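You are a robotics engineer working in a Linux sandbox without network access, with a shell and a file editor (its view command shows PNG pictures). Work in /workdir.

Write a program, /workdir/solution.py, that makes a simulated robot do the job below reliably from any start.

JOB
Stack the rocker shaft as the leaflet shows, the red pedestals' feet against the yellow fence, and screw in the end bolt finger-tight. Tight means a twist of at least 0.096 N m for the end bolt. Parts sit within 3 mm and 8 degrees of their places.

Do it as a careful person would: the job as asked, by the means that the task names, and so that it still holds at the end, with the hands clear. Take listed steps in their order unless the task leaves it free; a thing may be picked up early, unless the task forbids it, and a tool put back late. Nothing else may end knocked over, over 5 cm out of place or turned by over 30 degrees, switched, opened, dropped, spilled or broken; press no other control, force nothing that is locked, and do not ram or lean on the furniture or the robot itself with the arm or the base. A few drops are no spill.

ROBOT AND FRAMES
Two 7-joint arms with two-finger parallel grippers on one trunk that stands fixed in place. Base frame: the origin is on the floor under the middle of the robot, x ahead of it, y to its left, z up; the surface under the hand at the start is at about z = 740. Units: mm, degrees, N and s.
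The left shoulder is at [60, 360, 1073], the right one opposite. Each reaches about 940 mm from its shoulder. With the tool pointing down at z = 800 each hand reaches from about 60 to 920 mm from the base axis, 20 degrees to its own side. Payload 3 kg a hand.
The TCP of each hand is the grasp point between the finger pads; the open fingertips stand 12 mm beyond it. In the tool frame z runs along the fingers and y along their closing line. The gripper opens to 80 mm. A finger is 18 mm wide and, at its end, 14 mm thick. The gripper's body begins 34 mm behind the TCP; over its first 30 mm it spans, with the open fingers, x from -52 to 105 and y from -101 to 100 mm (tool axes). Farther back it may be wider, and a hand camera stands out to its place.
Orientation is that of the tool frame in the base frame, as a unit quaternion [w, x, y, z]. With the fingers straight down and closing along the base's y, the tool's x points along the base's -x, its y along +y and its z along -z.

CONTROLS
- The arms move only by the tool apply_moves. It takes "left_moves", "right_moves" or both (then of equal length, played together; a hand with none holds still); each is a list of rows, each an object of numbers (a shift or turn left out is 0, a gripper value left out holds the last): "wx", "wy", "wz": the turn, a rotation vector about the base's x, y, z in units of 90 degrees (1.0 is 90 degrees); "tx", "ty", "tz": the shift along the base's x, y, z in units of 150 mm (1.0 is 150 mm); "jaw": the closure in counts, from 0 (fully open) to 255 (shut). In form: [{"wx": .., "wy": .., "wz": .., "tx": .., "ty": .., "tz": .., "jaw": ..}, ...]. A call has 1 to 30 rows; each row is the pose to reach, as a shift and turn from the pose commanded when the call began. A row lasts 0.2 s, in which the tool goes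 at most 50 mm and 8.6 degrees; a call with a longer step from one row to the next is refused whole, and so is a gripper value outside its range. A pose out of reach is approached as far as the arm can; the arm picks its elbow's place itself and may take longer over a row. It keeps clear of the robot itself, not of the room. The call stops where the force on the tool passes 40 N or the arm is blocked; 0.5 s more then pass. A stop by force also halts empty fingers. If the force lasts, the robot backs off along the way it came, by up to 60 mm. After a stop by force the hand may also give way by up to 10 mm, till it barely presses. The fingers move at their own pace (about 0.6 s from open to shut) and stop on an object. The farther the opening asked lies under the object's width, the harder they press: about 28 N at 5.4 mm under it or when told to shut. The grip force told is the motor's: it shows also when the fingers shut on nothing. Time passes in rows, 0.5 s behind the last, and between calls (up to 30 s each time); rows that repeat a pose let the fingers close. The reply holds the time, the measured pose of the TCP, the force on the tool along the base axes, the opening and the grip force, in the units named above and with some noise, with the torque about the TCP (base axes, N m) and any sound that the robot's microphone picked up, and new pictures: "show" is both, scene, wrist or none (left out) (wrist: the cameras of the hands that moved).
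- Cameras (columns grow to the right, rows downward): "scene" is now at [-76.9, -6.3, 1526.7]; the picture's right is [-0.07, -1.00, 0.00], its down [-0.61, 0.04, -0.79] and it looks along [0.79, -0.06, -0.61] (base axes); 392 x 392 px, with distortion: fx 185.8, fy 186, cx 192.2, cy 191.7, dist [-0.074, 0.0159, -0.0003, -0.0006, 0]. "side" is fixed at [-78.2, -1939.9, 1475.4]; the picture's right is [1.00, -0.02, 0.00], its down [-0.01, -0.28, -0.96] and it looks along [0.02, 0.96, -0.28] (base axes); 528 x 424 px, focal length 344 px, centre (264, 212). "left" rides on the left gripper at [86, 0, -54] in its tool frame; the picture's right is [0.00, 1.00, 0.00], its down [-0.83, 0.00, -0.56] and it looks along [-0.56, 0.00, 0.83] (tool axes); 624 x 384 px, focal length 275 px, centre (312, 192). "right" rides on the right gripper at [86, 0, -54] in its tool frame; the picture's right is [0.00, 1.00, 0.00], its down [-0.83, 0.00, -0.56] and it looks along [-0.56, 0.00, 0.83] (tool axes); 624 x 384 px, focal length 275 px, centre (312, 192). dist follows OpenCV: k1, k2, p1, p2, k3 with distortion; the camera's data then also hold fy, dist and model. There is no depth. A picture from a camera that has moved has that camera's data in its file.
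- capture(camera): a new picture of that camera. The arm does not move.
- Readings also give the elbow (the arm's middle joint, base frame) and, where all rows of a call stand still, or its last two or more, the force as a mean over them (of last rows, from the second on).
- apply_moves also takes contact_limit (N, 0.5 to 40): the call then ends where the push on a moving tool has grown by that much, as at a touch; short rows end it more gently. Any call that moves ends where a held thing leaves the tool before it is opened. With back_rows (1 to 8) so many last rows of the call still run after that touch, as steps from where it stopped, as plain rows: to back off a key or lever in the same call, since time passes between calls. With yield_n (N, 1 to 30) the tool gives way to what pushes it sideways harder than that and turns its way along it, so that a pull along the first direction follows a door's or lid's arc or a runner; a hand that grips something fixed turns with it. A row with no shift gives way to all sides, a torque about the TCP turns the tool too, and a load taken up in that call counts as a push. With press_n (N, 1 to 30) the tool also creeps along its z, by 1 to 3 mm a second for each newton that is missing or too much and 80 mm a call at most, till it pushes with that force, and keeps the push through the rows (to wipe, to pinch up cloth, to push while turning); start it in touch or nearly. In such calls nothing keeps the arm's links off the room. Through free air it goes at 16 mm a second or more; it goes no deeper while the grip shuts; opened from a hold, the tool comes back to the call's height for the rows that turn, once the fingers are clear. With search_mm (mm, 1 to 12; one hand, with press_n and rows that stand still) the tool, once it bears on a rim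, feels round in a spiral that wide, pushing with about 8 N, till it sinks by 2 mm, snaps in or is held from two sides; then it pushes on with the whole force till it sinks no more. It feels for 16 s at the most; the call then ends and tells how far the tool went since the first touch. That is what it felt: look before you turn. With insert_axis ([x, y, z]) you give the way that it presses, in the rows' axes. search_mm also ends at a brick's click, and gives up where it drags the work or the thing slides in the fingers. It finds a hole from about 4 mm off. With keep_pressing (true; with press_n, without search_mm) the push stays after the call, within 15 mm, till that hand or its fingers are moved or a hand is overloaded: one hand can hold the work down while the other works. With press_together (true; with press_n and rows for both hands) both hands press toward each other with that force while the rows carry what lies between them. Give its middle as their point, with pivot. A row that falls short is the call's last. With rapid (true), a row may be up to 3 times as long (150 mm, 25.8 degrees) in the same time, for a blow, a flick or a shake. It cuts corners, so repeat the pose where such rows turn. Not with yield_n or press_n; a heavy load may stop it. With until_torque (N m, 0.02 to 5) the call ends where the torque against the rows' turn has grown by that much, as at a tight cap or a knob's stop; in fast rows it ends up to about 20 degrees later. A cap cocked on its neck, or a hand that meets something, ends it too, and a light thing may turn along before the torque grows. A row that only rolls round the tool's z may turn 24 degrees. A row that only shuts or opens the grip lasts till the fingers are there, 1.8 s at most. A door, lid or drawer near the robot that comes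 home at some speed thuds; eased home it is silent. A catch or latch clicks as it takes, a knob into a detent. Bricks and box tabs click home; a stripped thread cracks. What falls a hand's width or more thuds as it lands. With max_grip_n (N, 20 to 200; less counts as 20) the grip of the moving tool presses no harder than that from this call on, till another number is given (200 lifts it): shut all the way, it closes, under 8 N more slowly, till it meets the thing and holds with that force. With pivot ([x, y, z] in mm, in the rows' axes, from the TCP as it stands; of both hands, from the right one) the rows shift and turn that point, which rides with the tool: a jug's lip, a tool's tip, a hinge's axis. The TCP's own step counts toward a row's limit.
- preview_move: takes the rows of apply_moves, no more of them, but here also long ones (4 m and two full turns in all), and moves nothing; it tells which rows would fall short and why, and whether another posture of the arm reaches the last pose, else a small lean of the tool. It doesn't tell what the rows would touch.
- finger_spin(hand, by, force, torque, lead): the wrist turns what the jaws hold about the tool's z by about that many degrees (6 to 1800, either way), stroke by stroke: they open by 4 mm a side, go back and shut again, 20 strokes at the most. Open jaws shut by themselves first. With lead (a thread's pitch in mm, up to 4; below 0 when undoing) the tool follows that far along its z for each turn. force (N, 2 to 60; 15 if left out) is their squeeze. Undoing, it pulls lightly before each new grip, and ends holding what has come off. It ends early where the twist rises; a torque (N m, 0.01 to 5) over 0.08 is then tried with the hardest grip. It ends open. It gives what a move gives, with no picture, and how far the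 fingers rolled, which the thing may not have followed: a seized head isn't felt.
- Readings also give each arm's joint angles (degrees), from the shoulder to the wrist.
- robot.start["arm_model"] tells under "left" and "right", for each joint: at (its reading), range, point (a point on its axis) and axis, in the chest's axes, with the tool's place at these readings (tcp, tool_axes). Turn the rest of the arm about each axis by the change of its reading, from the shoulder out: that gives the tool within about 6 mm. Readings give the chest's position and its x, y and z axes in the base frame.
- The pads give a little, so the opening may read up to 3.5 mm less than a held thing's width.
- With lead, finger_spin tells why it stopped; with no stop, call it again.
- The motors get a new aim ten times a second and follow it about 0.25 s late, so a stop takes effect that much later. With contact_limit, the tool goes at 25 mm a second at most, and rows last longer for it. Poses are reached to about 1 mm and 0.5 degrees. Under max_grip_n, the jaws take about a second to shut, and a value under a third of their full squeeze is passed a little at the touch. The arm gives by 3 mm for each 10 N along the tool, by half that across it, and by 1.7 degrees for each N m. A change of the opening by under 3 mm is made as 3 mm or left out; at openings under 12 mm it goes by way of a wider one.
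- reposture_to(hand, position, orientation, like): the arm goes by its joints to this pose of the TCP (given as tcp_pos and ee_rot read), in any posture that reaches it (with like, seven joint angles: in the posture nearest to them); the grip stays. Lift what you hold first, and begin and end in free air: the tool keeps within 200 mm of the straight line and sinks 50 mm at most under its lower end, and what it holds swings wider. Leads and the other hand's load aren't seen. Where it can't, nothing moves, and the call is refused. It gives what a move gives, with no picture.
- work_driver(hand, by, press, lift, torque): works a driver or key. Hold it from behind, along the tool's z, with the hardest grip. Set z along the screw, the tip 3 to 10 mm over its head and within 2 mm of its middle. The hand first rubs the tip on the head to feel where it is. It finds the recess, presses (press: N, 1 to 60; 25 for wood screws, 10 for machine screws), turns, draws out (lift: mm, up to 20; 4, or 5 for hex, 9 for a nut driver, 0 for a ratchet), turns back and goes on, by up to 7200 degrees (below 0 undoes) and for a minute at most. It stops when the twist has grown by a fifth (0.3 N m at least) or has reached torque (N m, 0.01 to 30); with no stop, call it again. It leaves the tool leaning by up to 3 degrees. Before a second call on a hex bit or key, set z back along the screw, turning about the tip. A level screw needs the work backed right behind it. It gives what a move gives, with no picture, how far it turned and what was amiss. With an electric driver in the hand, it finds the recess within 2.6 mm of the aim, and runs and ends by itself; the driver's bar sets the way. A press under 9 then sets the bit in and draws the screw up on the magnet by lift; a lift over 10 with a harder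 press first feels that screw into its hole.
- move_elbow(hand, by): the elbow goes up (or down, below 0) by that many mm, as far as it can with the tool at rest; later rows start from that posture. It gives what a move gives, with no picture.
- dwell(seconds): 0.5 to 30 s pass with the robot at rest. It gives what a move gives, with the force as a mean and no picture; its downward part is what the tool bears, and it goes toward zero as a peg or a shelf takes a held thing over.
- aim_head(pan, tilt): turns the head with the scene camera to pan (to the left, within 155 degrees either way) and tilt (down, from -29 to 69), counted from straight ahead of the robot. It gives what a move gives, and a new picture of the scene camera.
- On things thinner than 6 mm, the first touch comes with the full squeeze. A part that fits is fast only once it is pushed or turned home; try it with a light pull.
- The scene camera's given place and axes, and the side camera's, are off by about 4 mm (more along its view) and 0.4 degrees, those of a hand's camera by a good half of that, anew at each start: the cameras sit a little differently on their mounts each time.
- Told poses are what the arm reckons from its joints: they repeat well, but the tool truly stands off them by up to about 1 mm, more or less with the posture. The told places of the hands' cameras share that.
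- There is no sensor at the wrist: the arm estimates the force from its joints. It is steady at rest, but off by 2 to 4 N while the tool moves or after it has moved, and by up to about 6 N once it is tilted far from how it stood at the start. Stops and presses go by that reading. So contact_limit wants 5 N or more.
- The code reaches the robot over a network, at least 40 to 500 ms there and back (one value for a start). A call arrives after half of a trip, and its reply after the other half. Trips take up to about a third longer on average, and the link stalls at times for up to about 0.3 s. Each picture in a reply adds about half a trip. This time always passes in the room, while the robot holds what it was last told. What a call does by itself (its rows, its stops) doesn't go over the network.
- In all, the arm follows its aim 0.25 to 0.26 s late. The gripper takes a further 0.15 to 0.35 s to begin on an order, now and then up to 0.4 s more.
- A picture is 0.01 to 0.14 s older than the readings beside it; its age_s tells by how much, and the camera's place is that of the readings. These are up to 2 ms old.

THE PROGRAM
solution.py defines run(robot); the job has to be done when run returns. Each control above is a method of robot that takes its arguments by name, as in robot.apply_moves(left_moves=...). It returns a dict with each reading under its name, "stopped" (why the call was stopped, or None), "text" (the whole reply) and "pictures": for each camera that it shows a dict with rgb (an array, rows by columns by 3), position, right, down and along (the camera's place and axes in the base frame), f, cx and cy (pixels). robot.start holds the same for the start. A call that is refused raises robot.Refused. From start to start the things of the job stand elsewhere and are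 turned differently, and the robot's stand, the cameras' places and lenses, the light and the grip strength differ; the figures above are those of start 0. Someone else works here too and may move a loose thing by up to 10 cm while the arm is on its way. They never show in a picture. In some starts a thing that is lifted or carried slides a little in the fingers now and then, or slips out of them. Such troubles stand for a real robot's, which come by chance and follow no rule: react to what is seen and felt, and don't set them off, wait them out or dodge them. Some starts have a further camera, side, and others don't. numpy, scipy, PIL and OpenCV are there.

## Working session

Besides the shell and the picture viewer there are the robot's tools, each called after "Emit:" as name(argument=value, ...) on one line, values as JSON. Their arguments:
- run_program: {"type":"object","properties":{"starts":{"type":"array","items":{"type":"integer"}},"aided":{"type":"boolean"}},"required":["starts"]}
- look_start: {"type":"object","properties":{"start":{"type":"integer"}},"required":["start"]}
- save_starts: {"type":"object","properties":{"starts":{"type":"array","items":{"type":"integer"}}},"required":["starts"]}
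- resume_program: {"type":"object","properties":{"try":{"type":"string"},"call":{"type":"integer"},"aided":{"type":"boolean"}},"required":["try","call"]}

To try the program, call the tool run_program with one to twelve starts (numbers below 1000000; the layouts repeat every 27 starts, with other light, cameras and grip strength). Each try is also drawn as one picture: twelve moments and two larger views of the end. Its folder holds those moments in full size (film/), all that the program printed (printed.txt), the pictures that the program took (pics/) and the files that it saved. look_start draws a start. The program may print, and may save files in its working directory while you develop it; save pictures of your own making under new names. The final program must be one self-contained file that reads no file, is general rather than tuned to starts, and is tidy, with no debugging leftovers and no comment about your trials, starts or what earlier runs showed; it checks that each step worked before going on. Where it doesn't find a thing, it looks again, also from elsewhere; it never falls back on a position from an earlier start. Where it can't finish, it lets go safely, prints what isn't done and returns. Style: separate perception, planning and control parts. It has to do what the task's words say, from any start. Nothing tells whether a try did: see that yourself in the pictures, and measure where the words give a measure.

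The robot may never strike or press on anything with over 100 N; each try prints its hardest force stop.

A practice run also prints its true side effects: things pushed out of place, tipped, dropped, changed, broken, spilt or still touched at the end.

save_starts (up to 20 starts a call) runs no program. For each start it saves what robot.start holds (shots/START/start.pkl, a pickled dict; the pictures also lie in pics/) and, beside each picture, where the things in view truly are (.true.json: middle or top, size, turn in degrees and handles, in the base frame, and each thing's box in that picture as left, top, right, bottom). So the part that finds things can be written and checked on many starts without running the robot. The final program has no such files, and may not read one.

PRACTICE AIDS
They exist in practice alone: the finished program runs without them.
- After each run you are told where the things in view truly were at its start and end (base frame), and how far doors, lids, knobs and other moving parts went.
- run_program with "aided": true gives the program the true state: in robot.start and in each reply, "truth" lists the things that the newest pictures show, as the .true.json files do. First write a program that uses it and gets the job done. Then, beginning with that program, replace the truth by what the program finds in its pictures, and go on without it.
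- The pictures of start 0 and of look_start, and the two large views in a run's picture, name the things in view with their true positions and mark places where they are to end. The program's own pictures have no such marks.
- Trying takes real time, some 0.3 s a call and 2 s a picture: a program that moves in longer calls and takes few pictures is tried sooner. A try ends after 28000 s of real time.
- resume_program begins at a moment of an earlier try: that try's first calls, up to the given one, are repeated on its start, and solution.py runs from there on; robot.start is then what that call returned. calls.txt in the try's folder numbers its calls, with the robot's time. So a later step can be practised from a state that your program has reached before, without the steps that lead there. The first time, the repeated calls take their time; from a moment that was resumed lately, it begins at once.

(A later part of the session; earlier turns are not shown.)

```bash
cd /workdir && cat src/a_base.py src/b_parts.py src/e_look.py src/h_arm.py
```

```text
"""Stack a rocker shaft as its leaflet shows and screw in the end bolt.

Each part is found with the hand cameras, picked up and threaded onto the top of the shaft.  The hand
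then swings round the part, which the shaft keeps level, until it reaches in from the front, and so
can take the part all the way down to its seat.

Units are mm, degrees and N.  A hand pose is [x, y, z, yaw, pitch, roll]: with no angle the fingers
point down and the camera is on the robot's side; a negative pitch swings the camera upward, and a
roll lifts one finger above the other.
"""
from contextlib import suppress
from copy import copy
from dataclasses import dataclass, replace
from functools import cached_property, partial
from itertools import chain, islice, product

import cv2
import numpy as np
from scipy.optimize import least_squares, minimize
from scipy.spatial import ConvexHull, cKDTree
from scipy.spatial.transform import Rotation

# ======================================================================================================
# Geometry
# ======================================================================================================

HANDS = ("left", "right")
UP = np.array([0.0, 0.0, 1.0])


def rot_x(angle):
    c, s = np.cos(np.radians(angle)), np.sin(np.radians(angle))
    return np.array([[1, 0, 0], [0, c, -s], [0, s, c]])


def rot_y(angle):
    c, s = np.cos(np.radians(angle)), np.sin(np.radians(angle))
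    return np.array([[c, 0, s], [0, 1, 0], [-s, 0, c]])


def rot_z(angle):
    c, s = np.cos(np.radians(angle)), np.sin(np.radians(angle))
    return np.array([[c, -s, 0], [s, c, 0], [0, 0, 1]])


def wrap(angle):
    return (angle + 180) % 360 - 180


def tool_axes(yaw, pitch, roll):
    return rot_z(yaw) @ rot_x(roll) @ rot_y(180 - pitch)


def hand_pose(point, angles, at=(0, 0, 0)):
    """The hand pose that puts the tool-frame point `at` on `point`."""
    return np.r_[np.asarray(point, float) - tool_axes(*angles) @ np.asarray(at, float), angles]


def tool_point(pose, at):
    return pose[:3] + np.asarray(at, float) @ tool_axes(*pose[3:]).T


def unit(vector):
    return np.asarray(vector, float) / np.linalg.norm(vector)


def at_height(pose, z):
    return np.r_[pose[:2], z, pose[3:]]


def moved(pose, shift):
    return np.r_[pose[:3] + shift, pose[3:]]


def between(start, end, step, turn, about=(0, 0, 0)):
    """Poses from `start` (left out) to `end`, the tool-frame point `about` going in a straight line."""
    a, b = tool_point(start, about), tool_point(end, about)
    angles = end[3:] - start[3:]
    count = int(np.ceil(max(np.linalg.norm(b - a) / step, np.abs(angles).sum() / turn, 1)))
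    return [hand_pose(a + (b - a) * k, start[3:] + angles * k, about) for k in np.arange(1, count + 1) / count]


def circle(radius, count=24):
    """A regular polygon whose sides touch the circle."""
    angles = np.arange(count) * 2 * np.pi / count
    return radius / np.cos(np.pi / count) * np.c_[np.cos(angles), np.sin(angles)]


def rectangle(x0, x1, y0, y1):
    return np.array([[x0, y0], [x1, y0], [x1, y1], [x0, y1]], float)


def prism(outline, bottom, top):
    return np.vstack([np.c_[outline, np.full(len(outline), z)] for z in (bottom, top)])


def grid(*axes):
    return np.stack(np.meshgrid(*axes, indexing="ij"), -1).reshape(-1, len(axes)).astype(float)


def span(reach, step):
    return np.arange(-reach, reach + step / 2, step)


def along_outline(outline, z, spacing, closed=True):
    """Points on a level outline, with their tangents."""
    corners = np.c_[np.asarray(outline, float), np.full(len(outline), z)]
    points, tangents = [], []
    for a, b in zip(corners, np.roll(corners, -1, 0) if closed else corners[1:]):
        length = np.linalg.norm(b - a)
        count = max(1, round(length / spacing))
        points.append(a + (np.arange(count)[:, None] + 0.5) / count * (b - a))
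        tangents.append(np.tile((b - a) / length, (count, 1)))
    return np.vstack(points), np.vstack(tangents)


def joined(*pieces):
    return tuple(np.concatenate(column) for column in zip(*pieces))


# ======================================================================================================
# The parts, the stand and the leaflet's order
# ======================================================================================================

TABLE = 740.0
BORE_RADIUS = 7.1


@dataclass(frozen=True, eq=False)
class Kind:
    """A kind of thing.  Its frame has the origin under the bore and is turned as it sits in the stack."""
    name: str
    colour: str
    height: float
    slabs: tuple        # level prisms: outline (anticlockwise), bottom, top
    rods: tuple = ()    # level cylinders: one end, the other, radius
    bore: float = BORE_RADIUS
    round: bool = False
    falls: tuple = ()   # the other ways in which it can lie: tilt, spin
    sure: float = 0.42  # from this score on, a match of its edges leaves no doubt

    @cached_property
    def hulls(self):
        return [ConvexHull(outline).equations for outline, _, _ in self.slabs]

    @cached_property
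    def corners(self):
        rods = [np.add(end, radius * way) for *ends, radius in self.rods for end in ends for way in np.r_[np.eye(3), -np.eye(3)]
                if abs(way @ np.subtract(*ends)) < 1e-6]
        return np.vstack([prism(*slab) for slab in self.slabs] + rods + [[0, 0, 0], [0, 0, self.height]])

    @cached_property
    def cloud(self):
        """Points all over its surface."""
        pieces = [self.corners]
        for hull, (outline, bottom, top) in zip(self.hulls, self.slabs):
            heights = np.linspace(bottom, top, 2 + int((top - bottom) / 12))
            inner = grid(*(np.arange(low, high, 8) for low, high in zip(outline.min(0), outline.max(0))))
            inner = inner[(inner @ hull[:, :2].T + hull[:, 2]).max(1) < 0]
            pieces += [along_outline(outline, z, 4)[0] for z in heights] + [prism(inner, bottom, top)]
        return np.vstack(pieces)

    @cached_property
    def rims(self):
        return [along_outline(outline, top, 2.5) for outline, _, top in self.slabs]


def disc(name, colour, radius, height, chamfer):
    return Kind(name, colour, height, ((circle(radius), chamfer, height - chamfer),), round=True)


ROCKER_TAIL = np.array([[-8.8, -9], [-2.2, -35.8], [3.9, -38.9], [8.6, -33.9], [6.2, -27.6], [9, -9]])
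ROCKER_ARM = np.array([[8.7, 9], [5.2, 20], [-5.2, 20], [-8.7, 9]])
ROCKER_RODS = (((-5.5, 24, 7), (5.5, 24, 7), 4.4), ((6, 24, 7), (14, 24, 7), 2), ((-16, 24, 7), (-11, 24, 7), 2),
               ((-10.5, 24, 7), (-6, 24, 7), 4.8))
HEXAGON = circle(1, 6)[::-1, ::-1]
PEDESTAL_NOSE = 13 * np.array([[np.cos(angle), np.sin(angle)] for angle in np.radians(np.linspace(104, 256, 11))])

BLACK_ROCKER = Kind("black rocker", "any", 14, ((circle(12.45), 0.8, 13.2), (ROCKER_TAIL, 2.2, 11.8), (ROCKER_ARM, 2.7, 11.3)),
                    ROCKER_RODS, bore=6.8, falls=((180, 180), (90, 180), (90, 0)))
SILVER_ROCKER = replace(BLACK_ROCKER, name="silver rocker")
PEDESTAL = Kind("red pedestal", "red", 18, ((np.r_[PEDESTAL_NOSE, [[23, -19], [30, -19], [30, 19], [23, 19]]], 0, 18),),
                falls=((90, 0), (90, 103.8)), sure=0.62)
BANJO = Kind("brass banjo", "brass", 10, ((circle(13.45), 0.7, 9.3),),
             (((-19, 0, 5), (-14, 0, 5), 4.4), ((-28.5, 0, 5), (-20, 0, 5), 2.8)))
SPRING = replace(disc("blue spring", "blue", 10.3, 20, 1.2), bore=7.4, falls=((90, 0),))
RING = disc("copper ring", "copper", 11.5, 5, 0.7)
WASHER = disc("black washer", "grey", 14, 4, 0.5)
BOLT = Kind("end bolt", "grey", 22, ((circle(11.8), 9.8, 12.2), (HEXAGON * 8.3, 12.2, 20.6), (HEXAGON * 7.2, 21.85, 21.9)),
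            (((0, 0, 3), (0, 0, 9.5), 3.8), ((0, 0, 0), (0, 0, 2.5), 2.3)), bore=0, falls=((109, 0), (102, 30), (44, 0), (44, 20), (44, 40), (180, 0)), sure=0.39)
RACK = Kind("rack", "wood", 12, ((rectangle(-24, 24, -98, 98), 0, 12),), bore=0)
RACK_TOP = 14.0
PEGS = np.array([[0, y, 24.0] for y in (-75, -25, 25, 75)])  # where the rack carries a part

HALF_STACK = (BLACK_ROCKER, PEDESTAL, SILVER_ROCKER, SPRING, SILVER_ROCKER, PEDESTAL, BLACK_ROCKER)
STACK = (*HALF_STACK, RING, BANJO, RING, *HALF_STACK, WASHER)

# The stand, about the shaft's axis with x toward the fence; heights are above the table.
SHAFT_RADIUS, SHAFT_TOP, COLLAR_TOP, FENCE_TOP, PLATE_TOP = 7.0, 282.0, 34.0, 270.0, 8.0
PLATE = rectangle(-59, 59, -59, 59)
FENCE = rectangle(30.5, 41, -20, 20)
LEAFLET_HEIGHT, LEAFLET_LEAN = 275.0, 0.56  # it leans back by this much for each mm up
SHAFT_END = Kind("shaft", "grey", 0, ((circle(SHAFT_RADIUS), -1.3, -1.2),), (((0, 0, -30), (0, 0, -2), SHAFT_RADIUS),), bore=4.0)
STAND = Kind("stand", "grey", FENCE_TOP, ((PLATE, 0, PLATE_TOP), (FENCE, PLATE_TOP, FENCE_TOP - 1)), bore=0)
# All that the hand must keep clear of on the stand and on the rack.
STAND_BULK = Kind("stand", "grey", SHAFT_TOP, (
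    (1.025 * PLATE, 0, 10.5), (FENCE, 0, FENCE_TOP), (circle(SHAFT_RADIUS, 8), 0, SHAFT_TOP), (rectangle(-28, 30, -27, 27), 0, 29),
    (rectangle(41, 57, -4, 4), 0, 70), *((circle(6, 6) + corner, 0, 15) for corner in 0.83 * PLATE)))
RACK_BULK = Kind("rack", "wood", RACK_TOP, ((RACK.slabs[0][0], 0, RACK_TOP), *((circle(8, 8) + peg[:2], 0, 28) for peg in PEGS)))


@dataclass(eq=False)
class Thing:
    kind: Kind
    place: np.ndarray
    yaw: float = 0.0
    tilt: float = 0.0
    spin: float = 0.0

    @property
    def axes(self):
        return rot_z(self.yaw) @ rot_y(self.tilt) @ rot_z(self.spin)

    @property
    def middle(self):
        return self.world(self.kind.height / 2 * UP)

    @property
    def floor(self):
        return round(self.world(self.kind.corners)[:, 2].min())

    @property
    def spot(self):
        return np.r_[self.middle[:2], self.floor]

    @property
    def upright(self):
        return abs(self.tilt) < 25

    @property
    def leaning(self):
        """Whether it is the bolt, resting on its tip and its flange."""
        return self.kind is BOLT and 25 < self.tilt < 70

    @property
    def on_its_head(self):
        return self.kind is BOLT and self.tilt > 170

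    def world(self, points):
        return np.asarray(points, float) @ self.axes.T + self.place


def resting(kind, spot, yaw, tilt=0.0, spin=0.0):
    """A thing that lies with its middle over this spot."""
    thing = Thing(kind, np.zeros(3), yaw, tilt, spin) if tilt else Thing(kind, np.zeros(3), wrap(yaw + spin))
    return replace(thing, place=spot - np.r_[thing.middle[:2], thing.world(kind.corners)[:, 2].min()])


@dataclass
class Scene:
    """What is known of the table."""
    stand: Thing
    shaft_ends: dict             # where each hand finds the middle of the shaft's end
    stack: list                  # what sits on the shaft
    things: list = None          # what lies about
    leaflets: np.ndarray = None  # points along their feet
    spots: np.ndarray = None     # places on the table top, well away from its edges

    @property
    def seat(self):
        return TABLE + COLLAR_TOP + sum(thing.kind.height for thing in self.stack)


# ======================================================================================================
# Perception: close looks at a part on the table, in the hand and on the shaft
# ======================================================================================================

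SEEN = 0.3  # under this score, close views don't show a thing


def table_spots(surroundings):
    """Places on the table top, well away from its edges."""
    beyond = np.pad(surroundings[10:], ((10, 0), (0, 0)), constant_values=True)  # the map begins at about the near edge
    cells = np.argwhere(~grown(beyond, 75)[::10, ::10]) * 10
    return np.c_[MAP_CORNER + MAP_CELL * cells, np.full(len(cells), TABLE)]


def on_table(views, thing):
    """The exact pose of a thing that should lie about there; None if it doesn't."""
    kind = thing.kind
    trials = [confirm(views, thing)]
    if trials[0][1] < kind.sure + 0.1 or not thing.upright or kind is BOLT:
        trials.append(any_pose(views, kind, thing.spot))
    elif kind.slabs is BLACK_ROCKER.slabs:  # upside down it looks much the same
        trials.append(confirm(views, resting(kind, trials[0][0].spot, trials[0][0].yaw + 180, *kind.falls[0])))
    found, score = likeliest(views, trials)[0]
    if kind is BOLT and found.upright:
        found.yaw = thing.yaw + wrap(6 * (found.yaw - thing.yaw)) / 6
    found = fit_thing(views, found, (2, 2, 0.01, 4, 6 if found.leaning else 0.001))
    if found.on_its_head:
        found.yaw = thing.yaw
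    return found if score > SEEN else None


def in_hand(gripped, view, expected):
    """The pose of a held part, by how its edges have moved since the picture of the grip; None if they aren't found."""
    points, tangents = visible_edges(expected, gripped.eye)
    normals = normals_of(*(gripped.project(expected.world(p)) for p in (points, points + 0.1 * tangents)))
    band, doubled = span(4, 1)[:, None, None] * normals, (normals[:, 0] ** 2 - normals[:, 1] ** 2, 2 * normals.prod(1))
    centre = expected.middle

    def posed(change):
        thing = replace(expected, yaw=expected.yaw + change[3], tilt=expected.tilt + change[4])
        return replace(thing, place=thing.place + centre - thing.middle + change[:3])

    def profiles(picture, change):
        pixels = (picture.project(posed(change).world(points)) + band).astype(np.float32)
        strength = sum(cv2.remap(image.astype(np.float32), pixels, None, cv2.INTER_LINEAR) * share
                       for image, share in zip(picture.grain, doubled))
        return unit((strength - strength.mean(0)).ravel())

    def cost(change):
        return 0.02 * np.log1p(np.sum((change / [1, 0.7, 2, 4, 5]) ** 2)) - before @ profiles(view, change)

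    before = profiles(gripped, np.zeros(5))
    rough = min(grid([-2, 0, 2], [0], np.arange(-8, 3), span(6, 6), span(20, 4)), key=cost)
    simplex = rough + np.r_[np.zeros((1, 5)), np.diag([0.6, 0.4, 0.6, 2, 2])]
    best = minimize(cost, rough, method="Nelder-Mead", options=dict(initial_simplex=simplex, xatol=0.05, fatol=0.001))
    return posed(best.x) if -best.fun > SEEN else None


def on_shaft(view, target):
    """The height and turn of the part that went onto the shaft last; None if it isn't seen."""
    yaws = [0] if target.kind.round else span(45, 3)
    found, score = match_thing([view], target, grid(span(1, 1), span(1, 1), np.arange(-2, 12)), yaws)
    return fit_thing([view], found, (0.7, 0.7, 2, 4, 0.01)) if score > SEEN else None

# ======================================================================================================
# Control: one arm
# ======================================================================================================

FREE_STEP, CARRY_STEP, TURN_STEP = 45.0, 30.0, 8.0  # per row of a call


class Arm:
    """Moves one hand through poses and keeps track of its readings."""

    def __init__(self, robot, hand):
        self.robot, self.hand = robot, hand
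        self.reply = robot.start
        self.mount_error = np.zeros(6)
        self.pose = np.zeros(6)
        self.take_measured_pose()

    def reading(self, name):
        return np.array(self.reply[f"{self.hand}_{name}"], float)

    @property
    def opening(self):
        return float(self.reading("grip_width"))

    @property
    def joints(self):
        return self.reading("joint angles")

    def measured(self):
        axes = Rotation.from_quat(np.roll(self.reading("ee_rot"), -1)).as_matrix()
        yaw = self.pose[3] + wrap(np.degrees(np.arctan2(-axes[0, 1], axes[1, 1])) - self.pose[3])
        pitch, roll = np.degrees([np.arctan2(-axes[2, 0], -axes[2, 2]), np.arcsin(axes[2, 1])])
        return np.r_[self.reading("tcp_pos"), yaw, pitch, roll], axes

    def take_measured_pose(self):
        self.pose, self.axes = self.measured()

    def play(self, poses, opening=None, look=False, **options):
        """Run one row for each pose.  Tells whether the hand got to the end."""
        for first in range(0, len(poses), 30):
            chunk, rows = poses[first:first + 30], []
            for pose in chunk:
                turn = Rotation.from_matrix(tool_axes(*pose[3:]) @ self.axes.T).as_rotvec(degrees=True)
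                values = np.r_[(pose[:3] - self.pose[:3]) / 150, turn / 90]
                rows.append(dict(zip(("tx", "ty", "tz", "wx", "wy", "wz"), map(float, values))))
                if opening is not None:
                    rows[-1]["jaw"] = float(np.clip(255 * (1 - opening / 80), 0, 255))
            show = "wrist" if look and first + 30 >= len(poses) else "none"
            self.reply = self.robot.apply_moves(**{self.hand + "_moves": rows}, show=show, **options)
            began = self.pose
            self.pose, self.axes = chunk[-1].copy(), tool_axes(*chunk[-1][3:])
            miss = self.measured()[0] - self.pose
            if self.reply["stopped"] or np.linalg.norm(miss[:3]) > 7 or np.abs(miss[3:]).max() > 4:
                place = self.reading("tcp_pos")
                self.pose = min([began, *chunk], key=lambda pose: np.linalg.norm(pose[:3] - place))
                self.take_measured_pose()
                return False
        return True

    def move(self, *stops, step=FREE_STEP, turn=TURN_STEP, about=(0, 0, 0), rest=0, **options):
        poses = [self.pose]
        for stop in stops:
            poses += between(poses[-1], stop, step, turn, about)
        return self.play(poses[1:] + poses[-1:] * rest, **options)

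    def settle(self, pose, **options):
        """In free air, take out what is left between the measured pose and this one."""
        self.take_measured_pose()
        return self.move(pose, rest=1, **options)

    def set_opening(self, opening, look=False):
        self.play([self.pose], opening, look)
        return self.opening

    def reposture(self, joints):
        """Take the posture that is nearest to these joints, if the robot finds a way to."""
        orientation = np.roll(Rotation.from_matrix(self.axes).as_quat(), 1)
        with suppress(self.robot.Refused):
            self.reply = self.robot.reposture_to(hand=self.hand, position=self.pose[:3].tolist(),
                                                 orientation=orientation.tolist(), like=joints.tolist())
            self.take_measured_pose()

    def spin(self, angle, torque, lead):
        """Screw in what is between the fingers.  Tells why that stopped early, if it did."""
        wrist = self.joints[6]
        self.reply = self.robot.finger_spin(hand=self.hand, by=angle, force=15, torque=torque, lead=lead)
        self.pose = self.pose + [0, 0, 0, SIDE[self.hand] * (self.joints[6] - wrist), 0, 0]
        self.take_measured_pose()
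        return self.reply["stopped"]

    def view(self):
        """The picture of the last reply, or else a new one."""
        if self.hand not in (self.reply.get("pictures") or {}):
            self.play([self.pose], look=True)
        return View(self.reply, self.hand, self.mount_error)
```

```bash
cd /workdir && sed -n 278,296p src/g_plan.py; cat src/f_reach.py; cat dbg.py; cat lg.sh; cat dev.py rp.py
```

```text
        """The room on an action's last stretch, if it goes through these poses; None if there is too little."""
        least = (SQUEEZE if action.purpose == "drag" else 0) - 1
        traced = self.obstacles(action.thing).trace(self.models[action.hand], joints, stops, action.hold.opening, least=least)
        return traced and traced[1]

    def gripping(self, purpose, thing, grips, obstacles):
        """The actions that take a thing with one of these grips, roughly the safest first."""
        holds = []
        for hand, (rank, (grip, turn, pitch)), margin in product(self.hands_for(thing), enumerate(grips), (14, 7)):
            hold = grip.turned(thing, turn, pitch, opening=min(80, grip.width + margin))
            hold = clear_of_floor(hand, hold, thing)
            pose = hold.pose(thing, MIDDLE_YAW[hand])
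            reach = self.models[hand].stretched(pose)[0]
            if reach > 0 and hold.at[2] < 11.6 and obstacles.hand_room(hand, pose, hold.opening) > -0.01:
                room = obstacles.hand_room(hand, moved(pose, 6 * UP), hold.opening)
                awkward = abs(pose[3] - 1.7 * MIDDLE_YAW[hand]) / 40 + max(0, 60 - reach) / 10
                holds.append((abs(pitch) / 4 - min(room, 6) - margin / 2 + awkward + rank / 100, hand, hold))
        for _, hand, hold in sorted(holds, key=lambda entry: entry[0])[:30]:
            action = self.visit(purpose, hand, thing, hold, obstacles)

# ======================================================================================================
# Planning: what an arm reaches and what it would touch
# ======================================================================================================

SIDE = {"left": 1, "right": -1}
# Boxes in the right tool's frame that hold the gripper's body, its plug, its camera with the bracket, and
# the handle on the wrist.  The left hand is its mirror image.
BODY_BOXES = np.array([((-22, 22), (-102, 102), (-108, -34)), ((-52, -22), (-17, 17), (-78, -38)),
                       ((77, 106), (-14, 14), (-76, -44)), ((22, 85), (-8, 8), (-108, -66)),
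                       ((-38, 38), (-90, 0), (-146, -106))], float)
FINGER_GAP, BODY_GAP, ARM_GAP = 1.2, 4.0, 6.0  # what each should keep from anything
WRIST_HEIGHT, WRIST_OFFSET, ARM_LENGTH = 212.0, 88.0, 716.0
OTHER_ARM = 340.0  # from the middle plane to an arm that is parked
AMPLE = 30.0       # more room than this isn't counted


class ArmModel:
    """The kinematics of one arm.  Like the robot, it follows a path with the least change of its joints."""

    def __init__(self, start, hand):
        model, chest = start["arm_model"][hand], np.array(start["chest axes"], float).T
        origin = np.array(start["chest position"], float)
        self.hand, self.zero, self.limits = hand, np.array(model["at"]), np.array(model["range"]) + [4, -4]
        self.limits[3, 0] = 34  # the elbow stays bent
        self.points, self.tcp = (np.array(model[name]) @ chest.T + origin for name in ("point", "tcp"))
        self.shoulder = self.points[1]
        self.lines = np.array([unit(chest @ axis) for axis in model["axis"]])
        self.axes = Rotation.from_matrix(chest @ np.array(model["tool_axes"]).T).as_matrix()
        self.inward = -SIDE[hand] * np.sign(self.lines[5, 1])
        self.forward = np.sign(self.lines[4] @ (self.points[5] - self.points[3]))

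    def frames(self, joints):
        turns = Rotation.from_rotvec(self.lines * (joints - self.zero)[:, None], degrees=True).as_matrix()
        turn, shift, points, lines = np.eye(3), np.zeros(3), [], []
        for point, line, own in zip(self.points, self.lines, turns):
            points.append(turn @ point + shift)
            lines.append(turn @ line)
            turn = turn @ own
            shift = points[-1] - turn @ point
        return turn @ self.tcp + shift, turn @ self.axes, np.array(points), np.array(lines)

    def follow(self, joints, pose):
        """The joints with which it arrives at a nearby pose, and spheres that hold the arm there; None if it can't."""
        goal, free = tool_axes(*pose[3:]), np.ones(7)
        for _ in range(14):
            tcp, axes, points, lines = self.frames(joints)
            turn = goal @ axes.T
            miss = np.r_[(pose[:3] - tcp) / 300, (turn - turn.T)[[2, 0, 1], [1, 2, 0]] / 2]
            if np.abs(miss).max() < 0.004:
                return joints, self.spheres(pose, points[5], -self.forward * lines[4], self.inward * lines[5])
            slopes = np.vstack([np.cross(lines, tcp - points).T / 300, lines.T]) * free
            change = slopes.T @ np.linalg.solve(slopes @ slopes.T + 0.0005 * np.eye(6), miss)
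            joints = np.clip(joints + np.degrees(change) / max(1, np.abs(change).max() / 0.4), *self.limits.T)
            free[3:5] = [joints[k] not in self.limits[k] for k in (3, 4)]  # the other joints make up for one at its stop
        return None

    def along(self, joints, stops, about=(0, 0, 0)):
        """The poses of a way through these stops, each with what `follow` tells of it.  It ends where the arm fails."""
        for start, end in zip(stops, stops[1:]):
            for pose in between(start, end, 25, 15, about):
                reached = self.follow(joints, pose)
                yield pose, reached
                if reached is None:
                    return
                joints = reached[0]

    def stretched(self, pose):
        """How much reach it has to spare at a far pose, and spheres that roughly hold the arm there."""
        along = tool_axes(*pose[3:])[:, 2]
        top = pose[:3] - WRIST_HEIGHT * along
        across = unit(np.cross(along, self.shoulder - top))
        wrist = top + WRIST_OFFSET * np.cross(across, along)
        spheres = self.spheres(pose, wrist, unit(self.shoulder - wrist), -SIDE[self.hand] * across)
        return ARM_LENGTH - np.linalg.norm(self.shoulder - wrist), spheres

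    @staticmethod
    def spheres(pose, wrist, back, inward):
        forearm = np.array([(0, 0), (0, 45), (0, 78), (70, 85), (140, 70), (210, 15), (280, 0), (384, 0)]) @ [back, inward]
        flange = tool_point(pose, np.outer([125, 165, 205, 245], -UP))
        return np.vstack([wrist + forearm, flange]), np.array([55, 56, 52, 42, 44, 62, 60, 110, 47, 46, 46, 48])


def mirrored(boxes):
    return np.stack([boxes[:, 0], -boxes[:, 1, ::-1], boxes[:, 2]], 1)


def hand_boxes(hand, opening):
    """Boxes that hold the fingers (the first six) and the rest of the hand, and the gap that each should keep."""
    finger = np.array(FINGER_BOXES, float) + [[0], [opening / 2], [0]]
    boxes = np.vstack([finger, mirrored(finger), BODY_BOXES if hand == "right" else mirrored(BODY_BOXES)])
    return boxes, np.r_[[FINGER_GAP] * 6, [BODY_GAP] * len(BODY_BOXES)]


def hand_depths(hand, pose, opening):
    """How far each box of the hand, with its gap, reaches below the TCP."""
    boxes, gaps = hand_boxes(hand, opening)
    return (boxes * -tool_axes(*pose[3:])[2][:, None]).max(2).sum(1) + gaps


def bulk(thing):
    return thing.world({RACK: RACK_BULK, STAND: STAND_BULK}.get(thing.kind, thing.kind).cloud)


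def leaflet_bulk(feet):
    """Points on the faces of the leaflets, and some way behind them."""
    rises = np.outer(np.arange(0, LEAFLET_HEIGHT + 1, 11), [LEAFLET_LEAN, 0, 1])
    faces = np.c_[feet[::2], np.full(len(feet[::2]), TABLE)][:, None] + rises
    return np.vstack([faces.reshape(-1, 3), *(faces[::2, ::2].reshape(-1, 3) + [depth, 0, 0] for depth in (20, 40, 60))])


def fine_bulk(stand, feet):
    """Points on the fence and on the leaflets behind it, so close together that no corner of the hand fits between them."""
    feet = feet[np.abs(feet[:, 1] - stand.place[1]) < 250]
    faces = np.c_[feet, np.full(len(feet), TABLE)][:, None] + np.outer(np.arange(0, LEAFLET_HEIGHT, 3), [LEAFLET_LEAN, 0, 1])
    fence = [along_outline(FENCE, z, 3)[0] for z in np.arange(PLATE_TOP, FENCE_TOP, 3)]
    return np.vstack([faces.reshape(-1, 3), stand.world(np.vstack(fence))])


class Obstacles:
    """Things as points, with the table and the other arm.  Room is what is left beyond the gaps to be kept."""

    def __init__(self, clouds, table=TABLE, other_arm=OTHER_ARM):
        self.points, self.table, self.other_arm = np.vstack(clouds), table, other_arm
        self.tree = cKDTree(self.points)

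    def hand_room(self, hand, pose, opening):
        axes = tool_axes(*pose[3:])
        boxes, gaps = hand_boxes(hand, opening)
        near = (self.points[self.tree.query_ball_point(pose[:3] - 70 * axes[:, 2], 145)] - pose[:3]) @ axes
        beyond = np.abs(near[:, None] - boxes.mean(2)) - np.ptp(boxes, axis=2) / 2
        distances = np.linalg.norm(np.maximum(beyond, 0), axis=2) + np.minimum(beyond.max(2), 0)
        return min((distances - gaps).min(initial=AMPLE), pose[2] - hand_depths(hand, pose, opening).max() - self.table)

    def arm_room(self, hand, centres, radii):
        distances = np.min([self.tree.query(centres)[0], centres[:, 2] - self.table, SIDE[hand] * centres[:, 1] + self.other_arm], 0)
        return (distances - radii).min() - ARM_GAP

    def distance(self, points):
        return self.tree.query(points)[0].min()

    def let_slide(self, points, shift):
        """Whether a thing with these points can slide so far."""
        return min(self.distance(points + share * shift) for share in np.linspace(0.05, 1, 20)) > min(3, self.distance(points) - 1)

    def trace(self, model, joints, stops, opening, load=None, least=-0.01, about=(0, 0, 0)):
        """The joints at the end of a way through these poses and the least room on it; None if that is under `least`.

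        `load` holds points of a carried thing in the tool frame."""
        room = AMPLE
        for pose, reached in model.along(joints, stops, about):
            if reached is None:
                return None
            joints, spheres = reached
            room = min(room, self.arm_room(model.hand, *spheres), self.hand_room(model.hand, pose, opening))
            if load is not None:
                room = min(room, self.distance(tool_point(pose, load)) - BODY_GAP)
            if room < least:
                return None
        return joints, room

# ---------------- dev only: logging against truth ----------------
import pickle, time, os, traceback
np.set_printoptions(suppress=True,precision=1,linewidth=200)
cv2.setNumThreads(1)
G=dict(truth=[],t=0,n=0,k=0,reply=None)
def U_(a): return np.array([np.cos(np.radians(a)),np.sin(np.radians(a))])
def true_thing_(t):
    n=t['name']; c=np.array(t['centre'],float); y=t['yaw']
    K={'exhaust rocker':BLACK_ROCKER,'intake rocker':SILVER_ROCKER,'rocker pedestal':PEDESTAL,'oil feed banjo':BANJO,'spacer spring':SPRING,'copper ring':RING,'thrust washer':WASHER}.get(n,BOLT if 'bolt' in n else None)
    if K is None: return None
    if n.endswith('rocker'): c[:2]+=-5*U_(y)+2.2*U_(y+90)
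    if 'pedestal' in n: c[:2]-=8.5*U_(y+90)
    if 'banjo' in n: c[:2]+=7.5*U_(y+90)
    c[2]=t['foot_top_z'][0]
    return Thing(K,c,wrap(y+90),t['tilt'])
def near_(kind,place):
    c=[t for t in map(true_thing_,G['truth']) if t and t.kind is kind]
    return min(c,key=lambda t:np.linalg.norm(t.place-place)) if c else None
LOG=open('log.txt','w')
def log(*a): print(f"[{G['n']} {G['t']:.0f}]",*a,file=LOG,flush=True)
_print=print
def print(*a,**k):
    if 'file' not in k: log('PRINT',*a)
    if 'file' in k or str(a[0]).startswith(('Done','Stopped')): _print(*a,**k)
class Spy:
    def __init__(s,r): s.r=r; s.start=r.start; s.Refused=r.Refused
    def __getattr__(s,n):
        f=getattr(s.r,n)
        def g(**k):
            r=f(**k); G['n']+=1; G['t']=r.get('t',G['t']); G['reply']=r
            if r.get('truth') and r.get('pictures'): G['truth']=r['truth']
            h=k.get('hand') or ('left' if 'left_moves' in k else 'right')
            if r.get('stopped'): log('  stop',n,k.get('contact_limit'),np.array(r[h+'_tcp_pos']),np.array(r[h+'_wrist_force']),r[h+'_grip_width'],r['stopped'][:100])
            snd=[l for l in r['text'].split('\n') if 'sound' in l or 'heard' in l]
            if snd: log('  ',snd)
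            return r
        return g
_vi=View.__init__
def vi(self,reply,hand,me):
    _vi(self,reply,hand,me); self.raw=(dict({k:v for k,v in reply.items() if k not in('text','pictures')},pictures={hand:dict(reply['pictures'][hand])}),hand,me)
View.__init__=vi
def keep_(tag,views,thing,extra=None):
    G['k']+=1; pickle.dump(([v.raw for v in views],(thing.kind.name,thing.place,thing.yaw,thing.tilt,thing.spin),extra),open(f"{G['k']:03d}_{tag}.pkl",'wb')); return G['k']
def sc_(views,f): return match_thing(views,f,np.zeros((1,3)))[1] if f else 0
_ot=on_table
def on_table(views,thing):
    k=keep_('table',views,thing); f=_ot(views,thing); t=near_(thing.kind,(f or thing).place)
    log(f'  table#{k}',thing.kind.name,len(views),'s%.2f'%sc_(views,f),f and (f.place,round(f.yaw),f.tilt),'moved',f and f.place-thing.place,'err',f and t and (f.place-t.place,round(wrap(f.yaw-t.yaw),1),t.tilt)); return f
_ih=in_hand
def in_hand(g,view,e):
    k=keep_('hand',[g,view],e,(view.tcp,view.axes)); f=_ih(g,view,e); r,h,_=view.raw; t=near_(e.kind,np.array(r[h+'_tcp_pos']))
    log(f'  hand#{k}','s%.2f'%sc_([view],f),e.kind.name,f and (f.middle-e.middle,round(f.yaw,1),round(f.tilt,1)),'w',view.opening,'true tilt',t and t.tilt); return f
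_os=on_shaft
def on_shaft(view,e):
    k=keep_('shaft',[view],e); f=_os(view,e); t=near_(e.kind,e.place)
    log(f'  shaft#{k}',e.kind.name,'s%.2f'%sc_([view],f),f and (f.place-e.place,round(f.yaw-e.yaw,1)),'true',t and (t.place-e.place,round(t.yaw,1),t.tilt)); return f
_na=Planner.next_action
def na(self,kind):
    t0=time.process_time(); a=_na(self,kind)
    log('ACTION',len(self.scene.stack),kind.name,a and (a.purpose,a.hand,a.thing.kind.name,a.pose,'room %.0f'%a.room,'open %.0f'%a.hold.opening,a.target and (a.target.place,a.target.tilt)),'%.0fs'%(time.process_time()-t0)); return a
Planner.next_action=na
_mt=Job.map_table
def mt(self,views):
    ok=_mt(self,views); s=self.scene; k=keep_('survey',views,s.stand,len(s.stack))
    log(f'SURVEY#{k}',ok,len(s.things),s.stand.place,round(s.stand.yaw,1),s.shaft_ends,[(t.kind.name,t.place,t.tilt) for t in s.things if t.tilt or t.kind is BOLT]); return ok
Job.map_table=mt
_run=run
def run(robot):
    try: _run(Spy(robot))
    except Exception: log(traceback.format_exc()); raise
    import resource; u=resource.getrusage(resource.RUSAGE_SELF); log('cpu',u.ru_utime,'rss',u.ru_maxrss//1024)
_tr=Obstacles.trace
def tr(*a,**k):
    if time.process_time()>2400: raise RuntimeError('cpu watchdog')
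    return _tr(*a,**k)
Obstacles.trace=tr
_pl=Arm.play
def pl(self,poses,*a,**k):
    ok=_pl(self,poses,*a,**k)
    if not ok and not self.reply['stopped']: log('  MISS',self.hand,poses[-1],self.pose,self.joints)
    return ok
Arm.play=pl
#!/bin/bash
# compact log
sed -E 's/np.float64|array|np.int64//g; s/[()]//g; s/ +/ /g; s/\[ /[/g; s/ ,/,/g; s/ \]/]/g; s/, /,/g; s/\.,/,/g; s/\.\]/]/g; s/stopped in row//; s/apply_moves//; s/the commanded pose.*//; s/ hand:/:/; s/'"'"'//g' /workdir/runs/$1/log.txt
import pickle, glob, numpy as np, cv2, os
from util import save, tile
np.set_printoptions(suppress=True,linewidth=170,precision=2)
def D(s):
    return pickle.load(open(sorted(glob.glob(f'/workdir/runs/0{"[12]"}?_start{s}/D.pkl'))[-1],'rb'))
def things(d):
    seen={}
    for r in d.values():
        for t in r.get('truth',[]): seen[(t['name'],tuple(t['centre']))]=t
    return list(seen.values())
def mounts(s):
    import sol
    f=f'/workdir/v/mount{s}.pkl'
    if not os.path.exists(f):
        d=D(s); pickle.dump({h:sol.calibrate_mount([sol.View(d[f'{h}_s{k}'],h,np.zeros(6)) for k in range(3)]) for h in sol.HANDS},open(f,'wb'))
    return pickle.load(open(f,'rb'))
def views(s):
    import sol
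    d=D(s); m=mounts(s)
    return {k:sol.View(r,k.split('_')[0],m[k.split('_')[0]]) for k,r in d.items()}
def overlay(view,things,k=3,box=None,R=None):
    import sol
    im=cv2.resize((255*(view.rgb/255)**.75).astype(np.uint8),None,fx=k,fy=k,interpolation=cv2.INTER_CUBIC)
    for t,col in zip(things,[(255,0,0),(0,255,255),(255,255,0)]*20):
        px=view.project(t.world(sol.visible_edges(t,view.eye)[0]))
        for p in px: cv2.circle(im,tuple(np.round((p+.5)*k-.5).astype(int).tolist()),1,col,-1)
    if R:
        c=np.round(view.project(things[0].world([0,0,things[0].kind.height/2]))*k).astype(int); R=np.array(R)*k
        im=np.pad(im,((R[1],R[1]),(R[0],R[0]),(0,0)))[max(c[1],0):c[1]+2*R[1],max(c[0],0):c[0]+2*R[0]]
    return im
def U(a): return np.array([np.cos(np.radians(a)),np.sin(np.radians(a))])
def true_thing(t):
    import sol
    n=t['name']; c=np.array(t['centre'],float); y=t['yaw']
    K={'exhaust rocker':sol.BLACK_ROCKER,'intake rocker':sol.SILVER_ROCKER,'rocker pedestal':sol.PEDESTAL,'oil feed banjo':sol.BANJO,'spacer spring':sol.SPRING,'copper ring':sol.RING,'thrust washer':sol.WASHER}.get(n,sol.BOLT if 'bolt' in n else None)
    if K is None: return None
    if n.endswith('rocker'): c[:2]+=-5*U(y)+2.2*U(y+90)
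    if 'pedestal' in n: c[:2]-=8.5*U(y+90)
    if 'banjo' in n: c[:2]+=7.5*U(y+90)
    c[2]=t['foot_top_z'][0]
    return sol.Thing(K,c,sol.wrap(y+90),t['tilt'])
E0=dict(right=np.array([.72,1.32,-6.88,0,.04,.02]),left=np.array([.42,-.79,.85,-.17,.03,-.39]))
def pview(path):
    import sol
    d=pickle.load(open('/workdir/runs/'+path+'.pkl','rb')); h=list(d['pictures'])[0]
    return sol.View(d,h,mounts(0)[h]),d
def scene(s):
    import sol
    st,lf=pickle.load(open(f'/workdir/v/stand{s}.pkl','rb')); st.kind=sol.STAND; st.place[2]=740
    K={k.name:k for k in (*sol.STACK,sol.BOLT,sol.RACK)}
    T=[sol.Thing(K[n],p,y,t,sp) for n,p,y,t,sp in pickle.load(open(f'/workdir/v/things{s}.pkl','rb'))]
    return sol.Scene(st,{h:st.place+[0,0,282] for h in sol.HANDS},[],T,lf,sol.grid(np.arange(420,700,15),sol.span(420,15),[740]))
def start(s):
    from util import load
    return load(s)
def draw(sc,k=0.8,label=''):
    import sol
    W,H=int(1100*k),int(680*k); im=np.full((H,W,3),(60,110,80),np.uint8)
    P=lambda p:np.round(np.c_[(550-p[:,1])*k,(1000-p[:,0])*k]).astype(np.int32)
    C={'black rocker':(0,0,0),'silver rocker':(220,220,220),'red pedestal':(255,0,0),'brass banjo':(255,200,0),'blue spring':(0,80,255),'copper ring':(255,120,40),'black washer':(30,30,30),'end bolt':(255,0,255),'rack':(190,150,100),'stand':(130,130,130)}
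    for t in [sc.stand]+sorted(sc.things,key=lambda t:t.kind is not sol.RACK):
        for o in sol.footprint(t.kind):
            cv2.fillPoly(im,[P(t.world(sol.prism(o,0,0)[:len(o)]))],C[t.kind.name])
    for p in P(sc.leaflets): cv2.circle(im,tuple(p.tolist()),1,(255,255,255),-1)
    cv2.putText(im,label,(5,20),0,.6,(255,255,255),1)
    return im
def why(ob,hand,pose,opening,model=None,joints=None):
    import sol
    axes=sol.tool_axes(*pose[3:]); boxes,gaps=sol.hand_boxes(hand,opening)
    near=(ob.points-pose[:3])@axes
    beyond=np.abs(near[:,None]-boxes.mean(2))-np.ptp(boxes,axis=2)/2
    d=np.linalg.norm(np.maximum(beyond,0),axis=2)+np.minimum(beyond.max(2),0)-gaps
    names='f0 f1 f2 F0 F1 F2 body plug cam brk hdl'.split()
    o=' '.join(f'{n}:{d[:,k].min():.1f}@{ob.points[d[:,k].argmin()].round()}' for k,n in enumerate(names) if d[:,k].min()<2)
    tb=pose[2]-sol.hand_depths(hand,pose,opening)-sol.TABLE
    if tb.min()<2: o+=f' table {names[tb.argmin()]} {tb.min():.1f}'
    if model:
        r=model.follow(joints,pose)
        if r is None: return o+' UNREACH'
        c,rad=r[1]; dd=np.array([ob.tree.query(c)[0],c[:,2]-sol.TABLE,sol.SIDE[hand]*c[:,1]+sol.OTHER_ARM])-rad-sol.ARM_GAP
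        i=np.unravel_index(dd.argmin(),dd.shape); o+=f' arm{i[0]},{i[1]}:{dd.min():.0f} j{r[0].round()}'
    return o
def kept(path):
    import sol
    raws,(n,p,y,t,sp),extra=pickle.load(open(path,'rb'))
    K={k.name:k for k in (*sol.STACK,sol.BOLT,sol.RACK,sol.STAND)}
    return [sol.View(*r) for r in raws],sol.Thing(K[n],p,y,t,sp),extra
def held(path):
    V,e,(tcp,axes)=kept(path)
    for v in V: v.tcp,v.axes=tcp,axes
    return (*V,e)
# replay a kept survey -> planner
from dev import *
from sol import *
import sol,time,sys
cv2.setNumThreads(1)
def replay(run,k=1,layout=None):
    V,st,n=kept(f'/workdir/runs/{run}/{k:03d}_survey.pkl'); s=int(run.split('start')[1])
    sc=Scene(st,{h:st.place+[0,0,282] for h in HANDS},[])
    for kind in STACK[:n]: sc.stack.append(Thing(kind,np.r_[st.place[:2],sc.seat],st.yaw))
    f=f'/workdir/v/rp_{run}_{k}.pkl'; K={k.name:k for k in (*STACK,BOLT,RACK)}
    if not os.path.exists(f):
        M=TableMap(V,st,sum(t.kind.height for t in sc.stack)); sur,lf=find_surroundings(M)
        T=find_things(M,sur,[*STACK[n:],BOLT]); pickle.dump((lf,table_spots(sur),[(t.kind.name,t.place,t.yaw,t.tilt,t.spin) for t in T]),open(f,'wb'))
    sc.leaflets,sc.spots,T=pickle.load(open(f,'rb')); sc.things=[Thing(K[a],*b) for a,*b in T]
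    s0=start(s%27); return Planner({h:ArmModel(s0,h) for h in HANDS},sc),V
def diag(P,t):
    sc=P.scene; print('cornered',t.kind.name,t.place,(t.place-sc.stand.place).round())
    fixed=P.obstacles(t,parts=False); t0=time.time()
    A=list(islice(P.dragging(t,fixed),4)); print('time',time.time()-t0)
    fine=Obstacles([fixed.points,fine_bulk(sc.stand,sc.leaflets)])
    for room,h,hold in sorted(list(P.pressings.values())[-1],key=lambda e:-e[0])[:5]:
        pose=hold.pose(t,MIDDLE_YAW[h]); m=P.models[h]
        print(round(room,1),h,pose,round(hold.opening),'reach',round(m.stretched(pose)[0],1),why(fine,h,pose,hold.opening))
        least=min(room-2.5,0); hover=moved(pose,HOVER*UP)
        for way in list(P.ways_up(h,hover))[:10] if not A else ():
            w=way[::-1]+[pose]; msg='ok'; j=P.joints[h]
            for x,r in m.along(j,w):
                if r is None or min(fine.arm_room(h,*r[1]),fine.hand_room(h,x,hold.opening))<least: msg=f'{x.round()} '+why(fine,h,x,hold.opening,m,j); break
                j=r[0]
            print('      ',msg[:170])
    for a in A: print('  act',a.hand,a.pose,round(a.room,1),a.target.place-t.place,[(b.kind.name,b.place.round()) for b in P.in_the_way(a)])
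if __name__=='__main__':
    P,V=replay(sys.argv[1],int(sys.argv[2])); sc=P.scene; save('lay_'+sys.argv[1],draw(sc,1.0))
    L=sc.leaflets; print(L[np.abs(L[:,1]-sc.stand.place[1])<220][::3].round().astype(int).tolist())
    for t in P.cornered():
        if t.kind is SPRING: diag(P,t)
```

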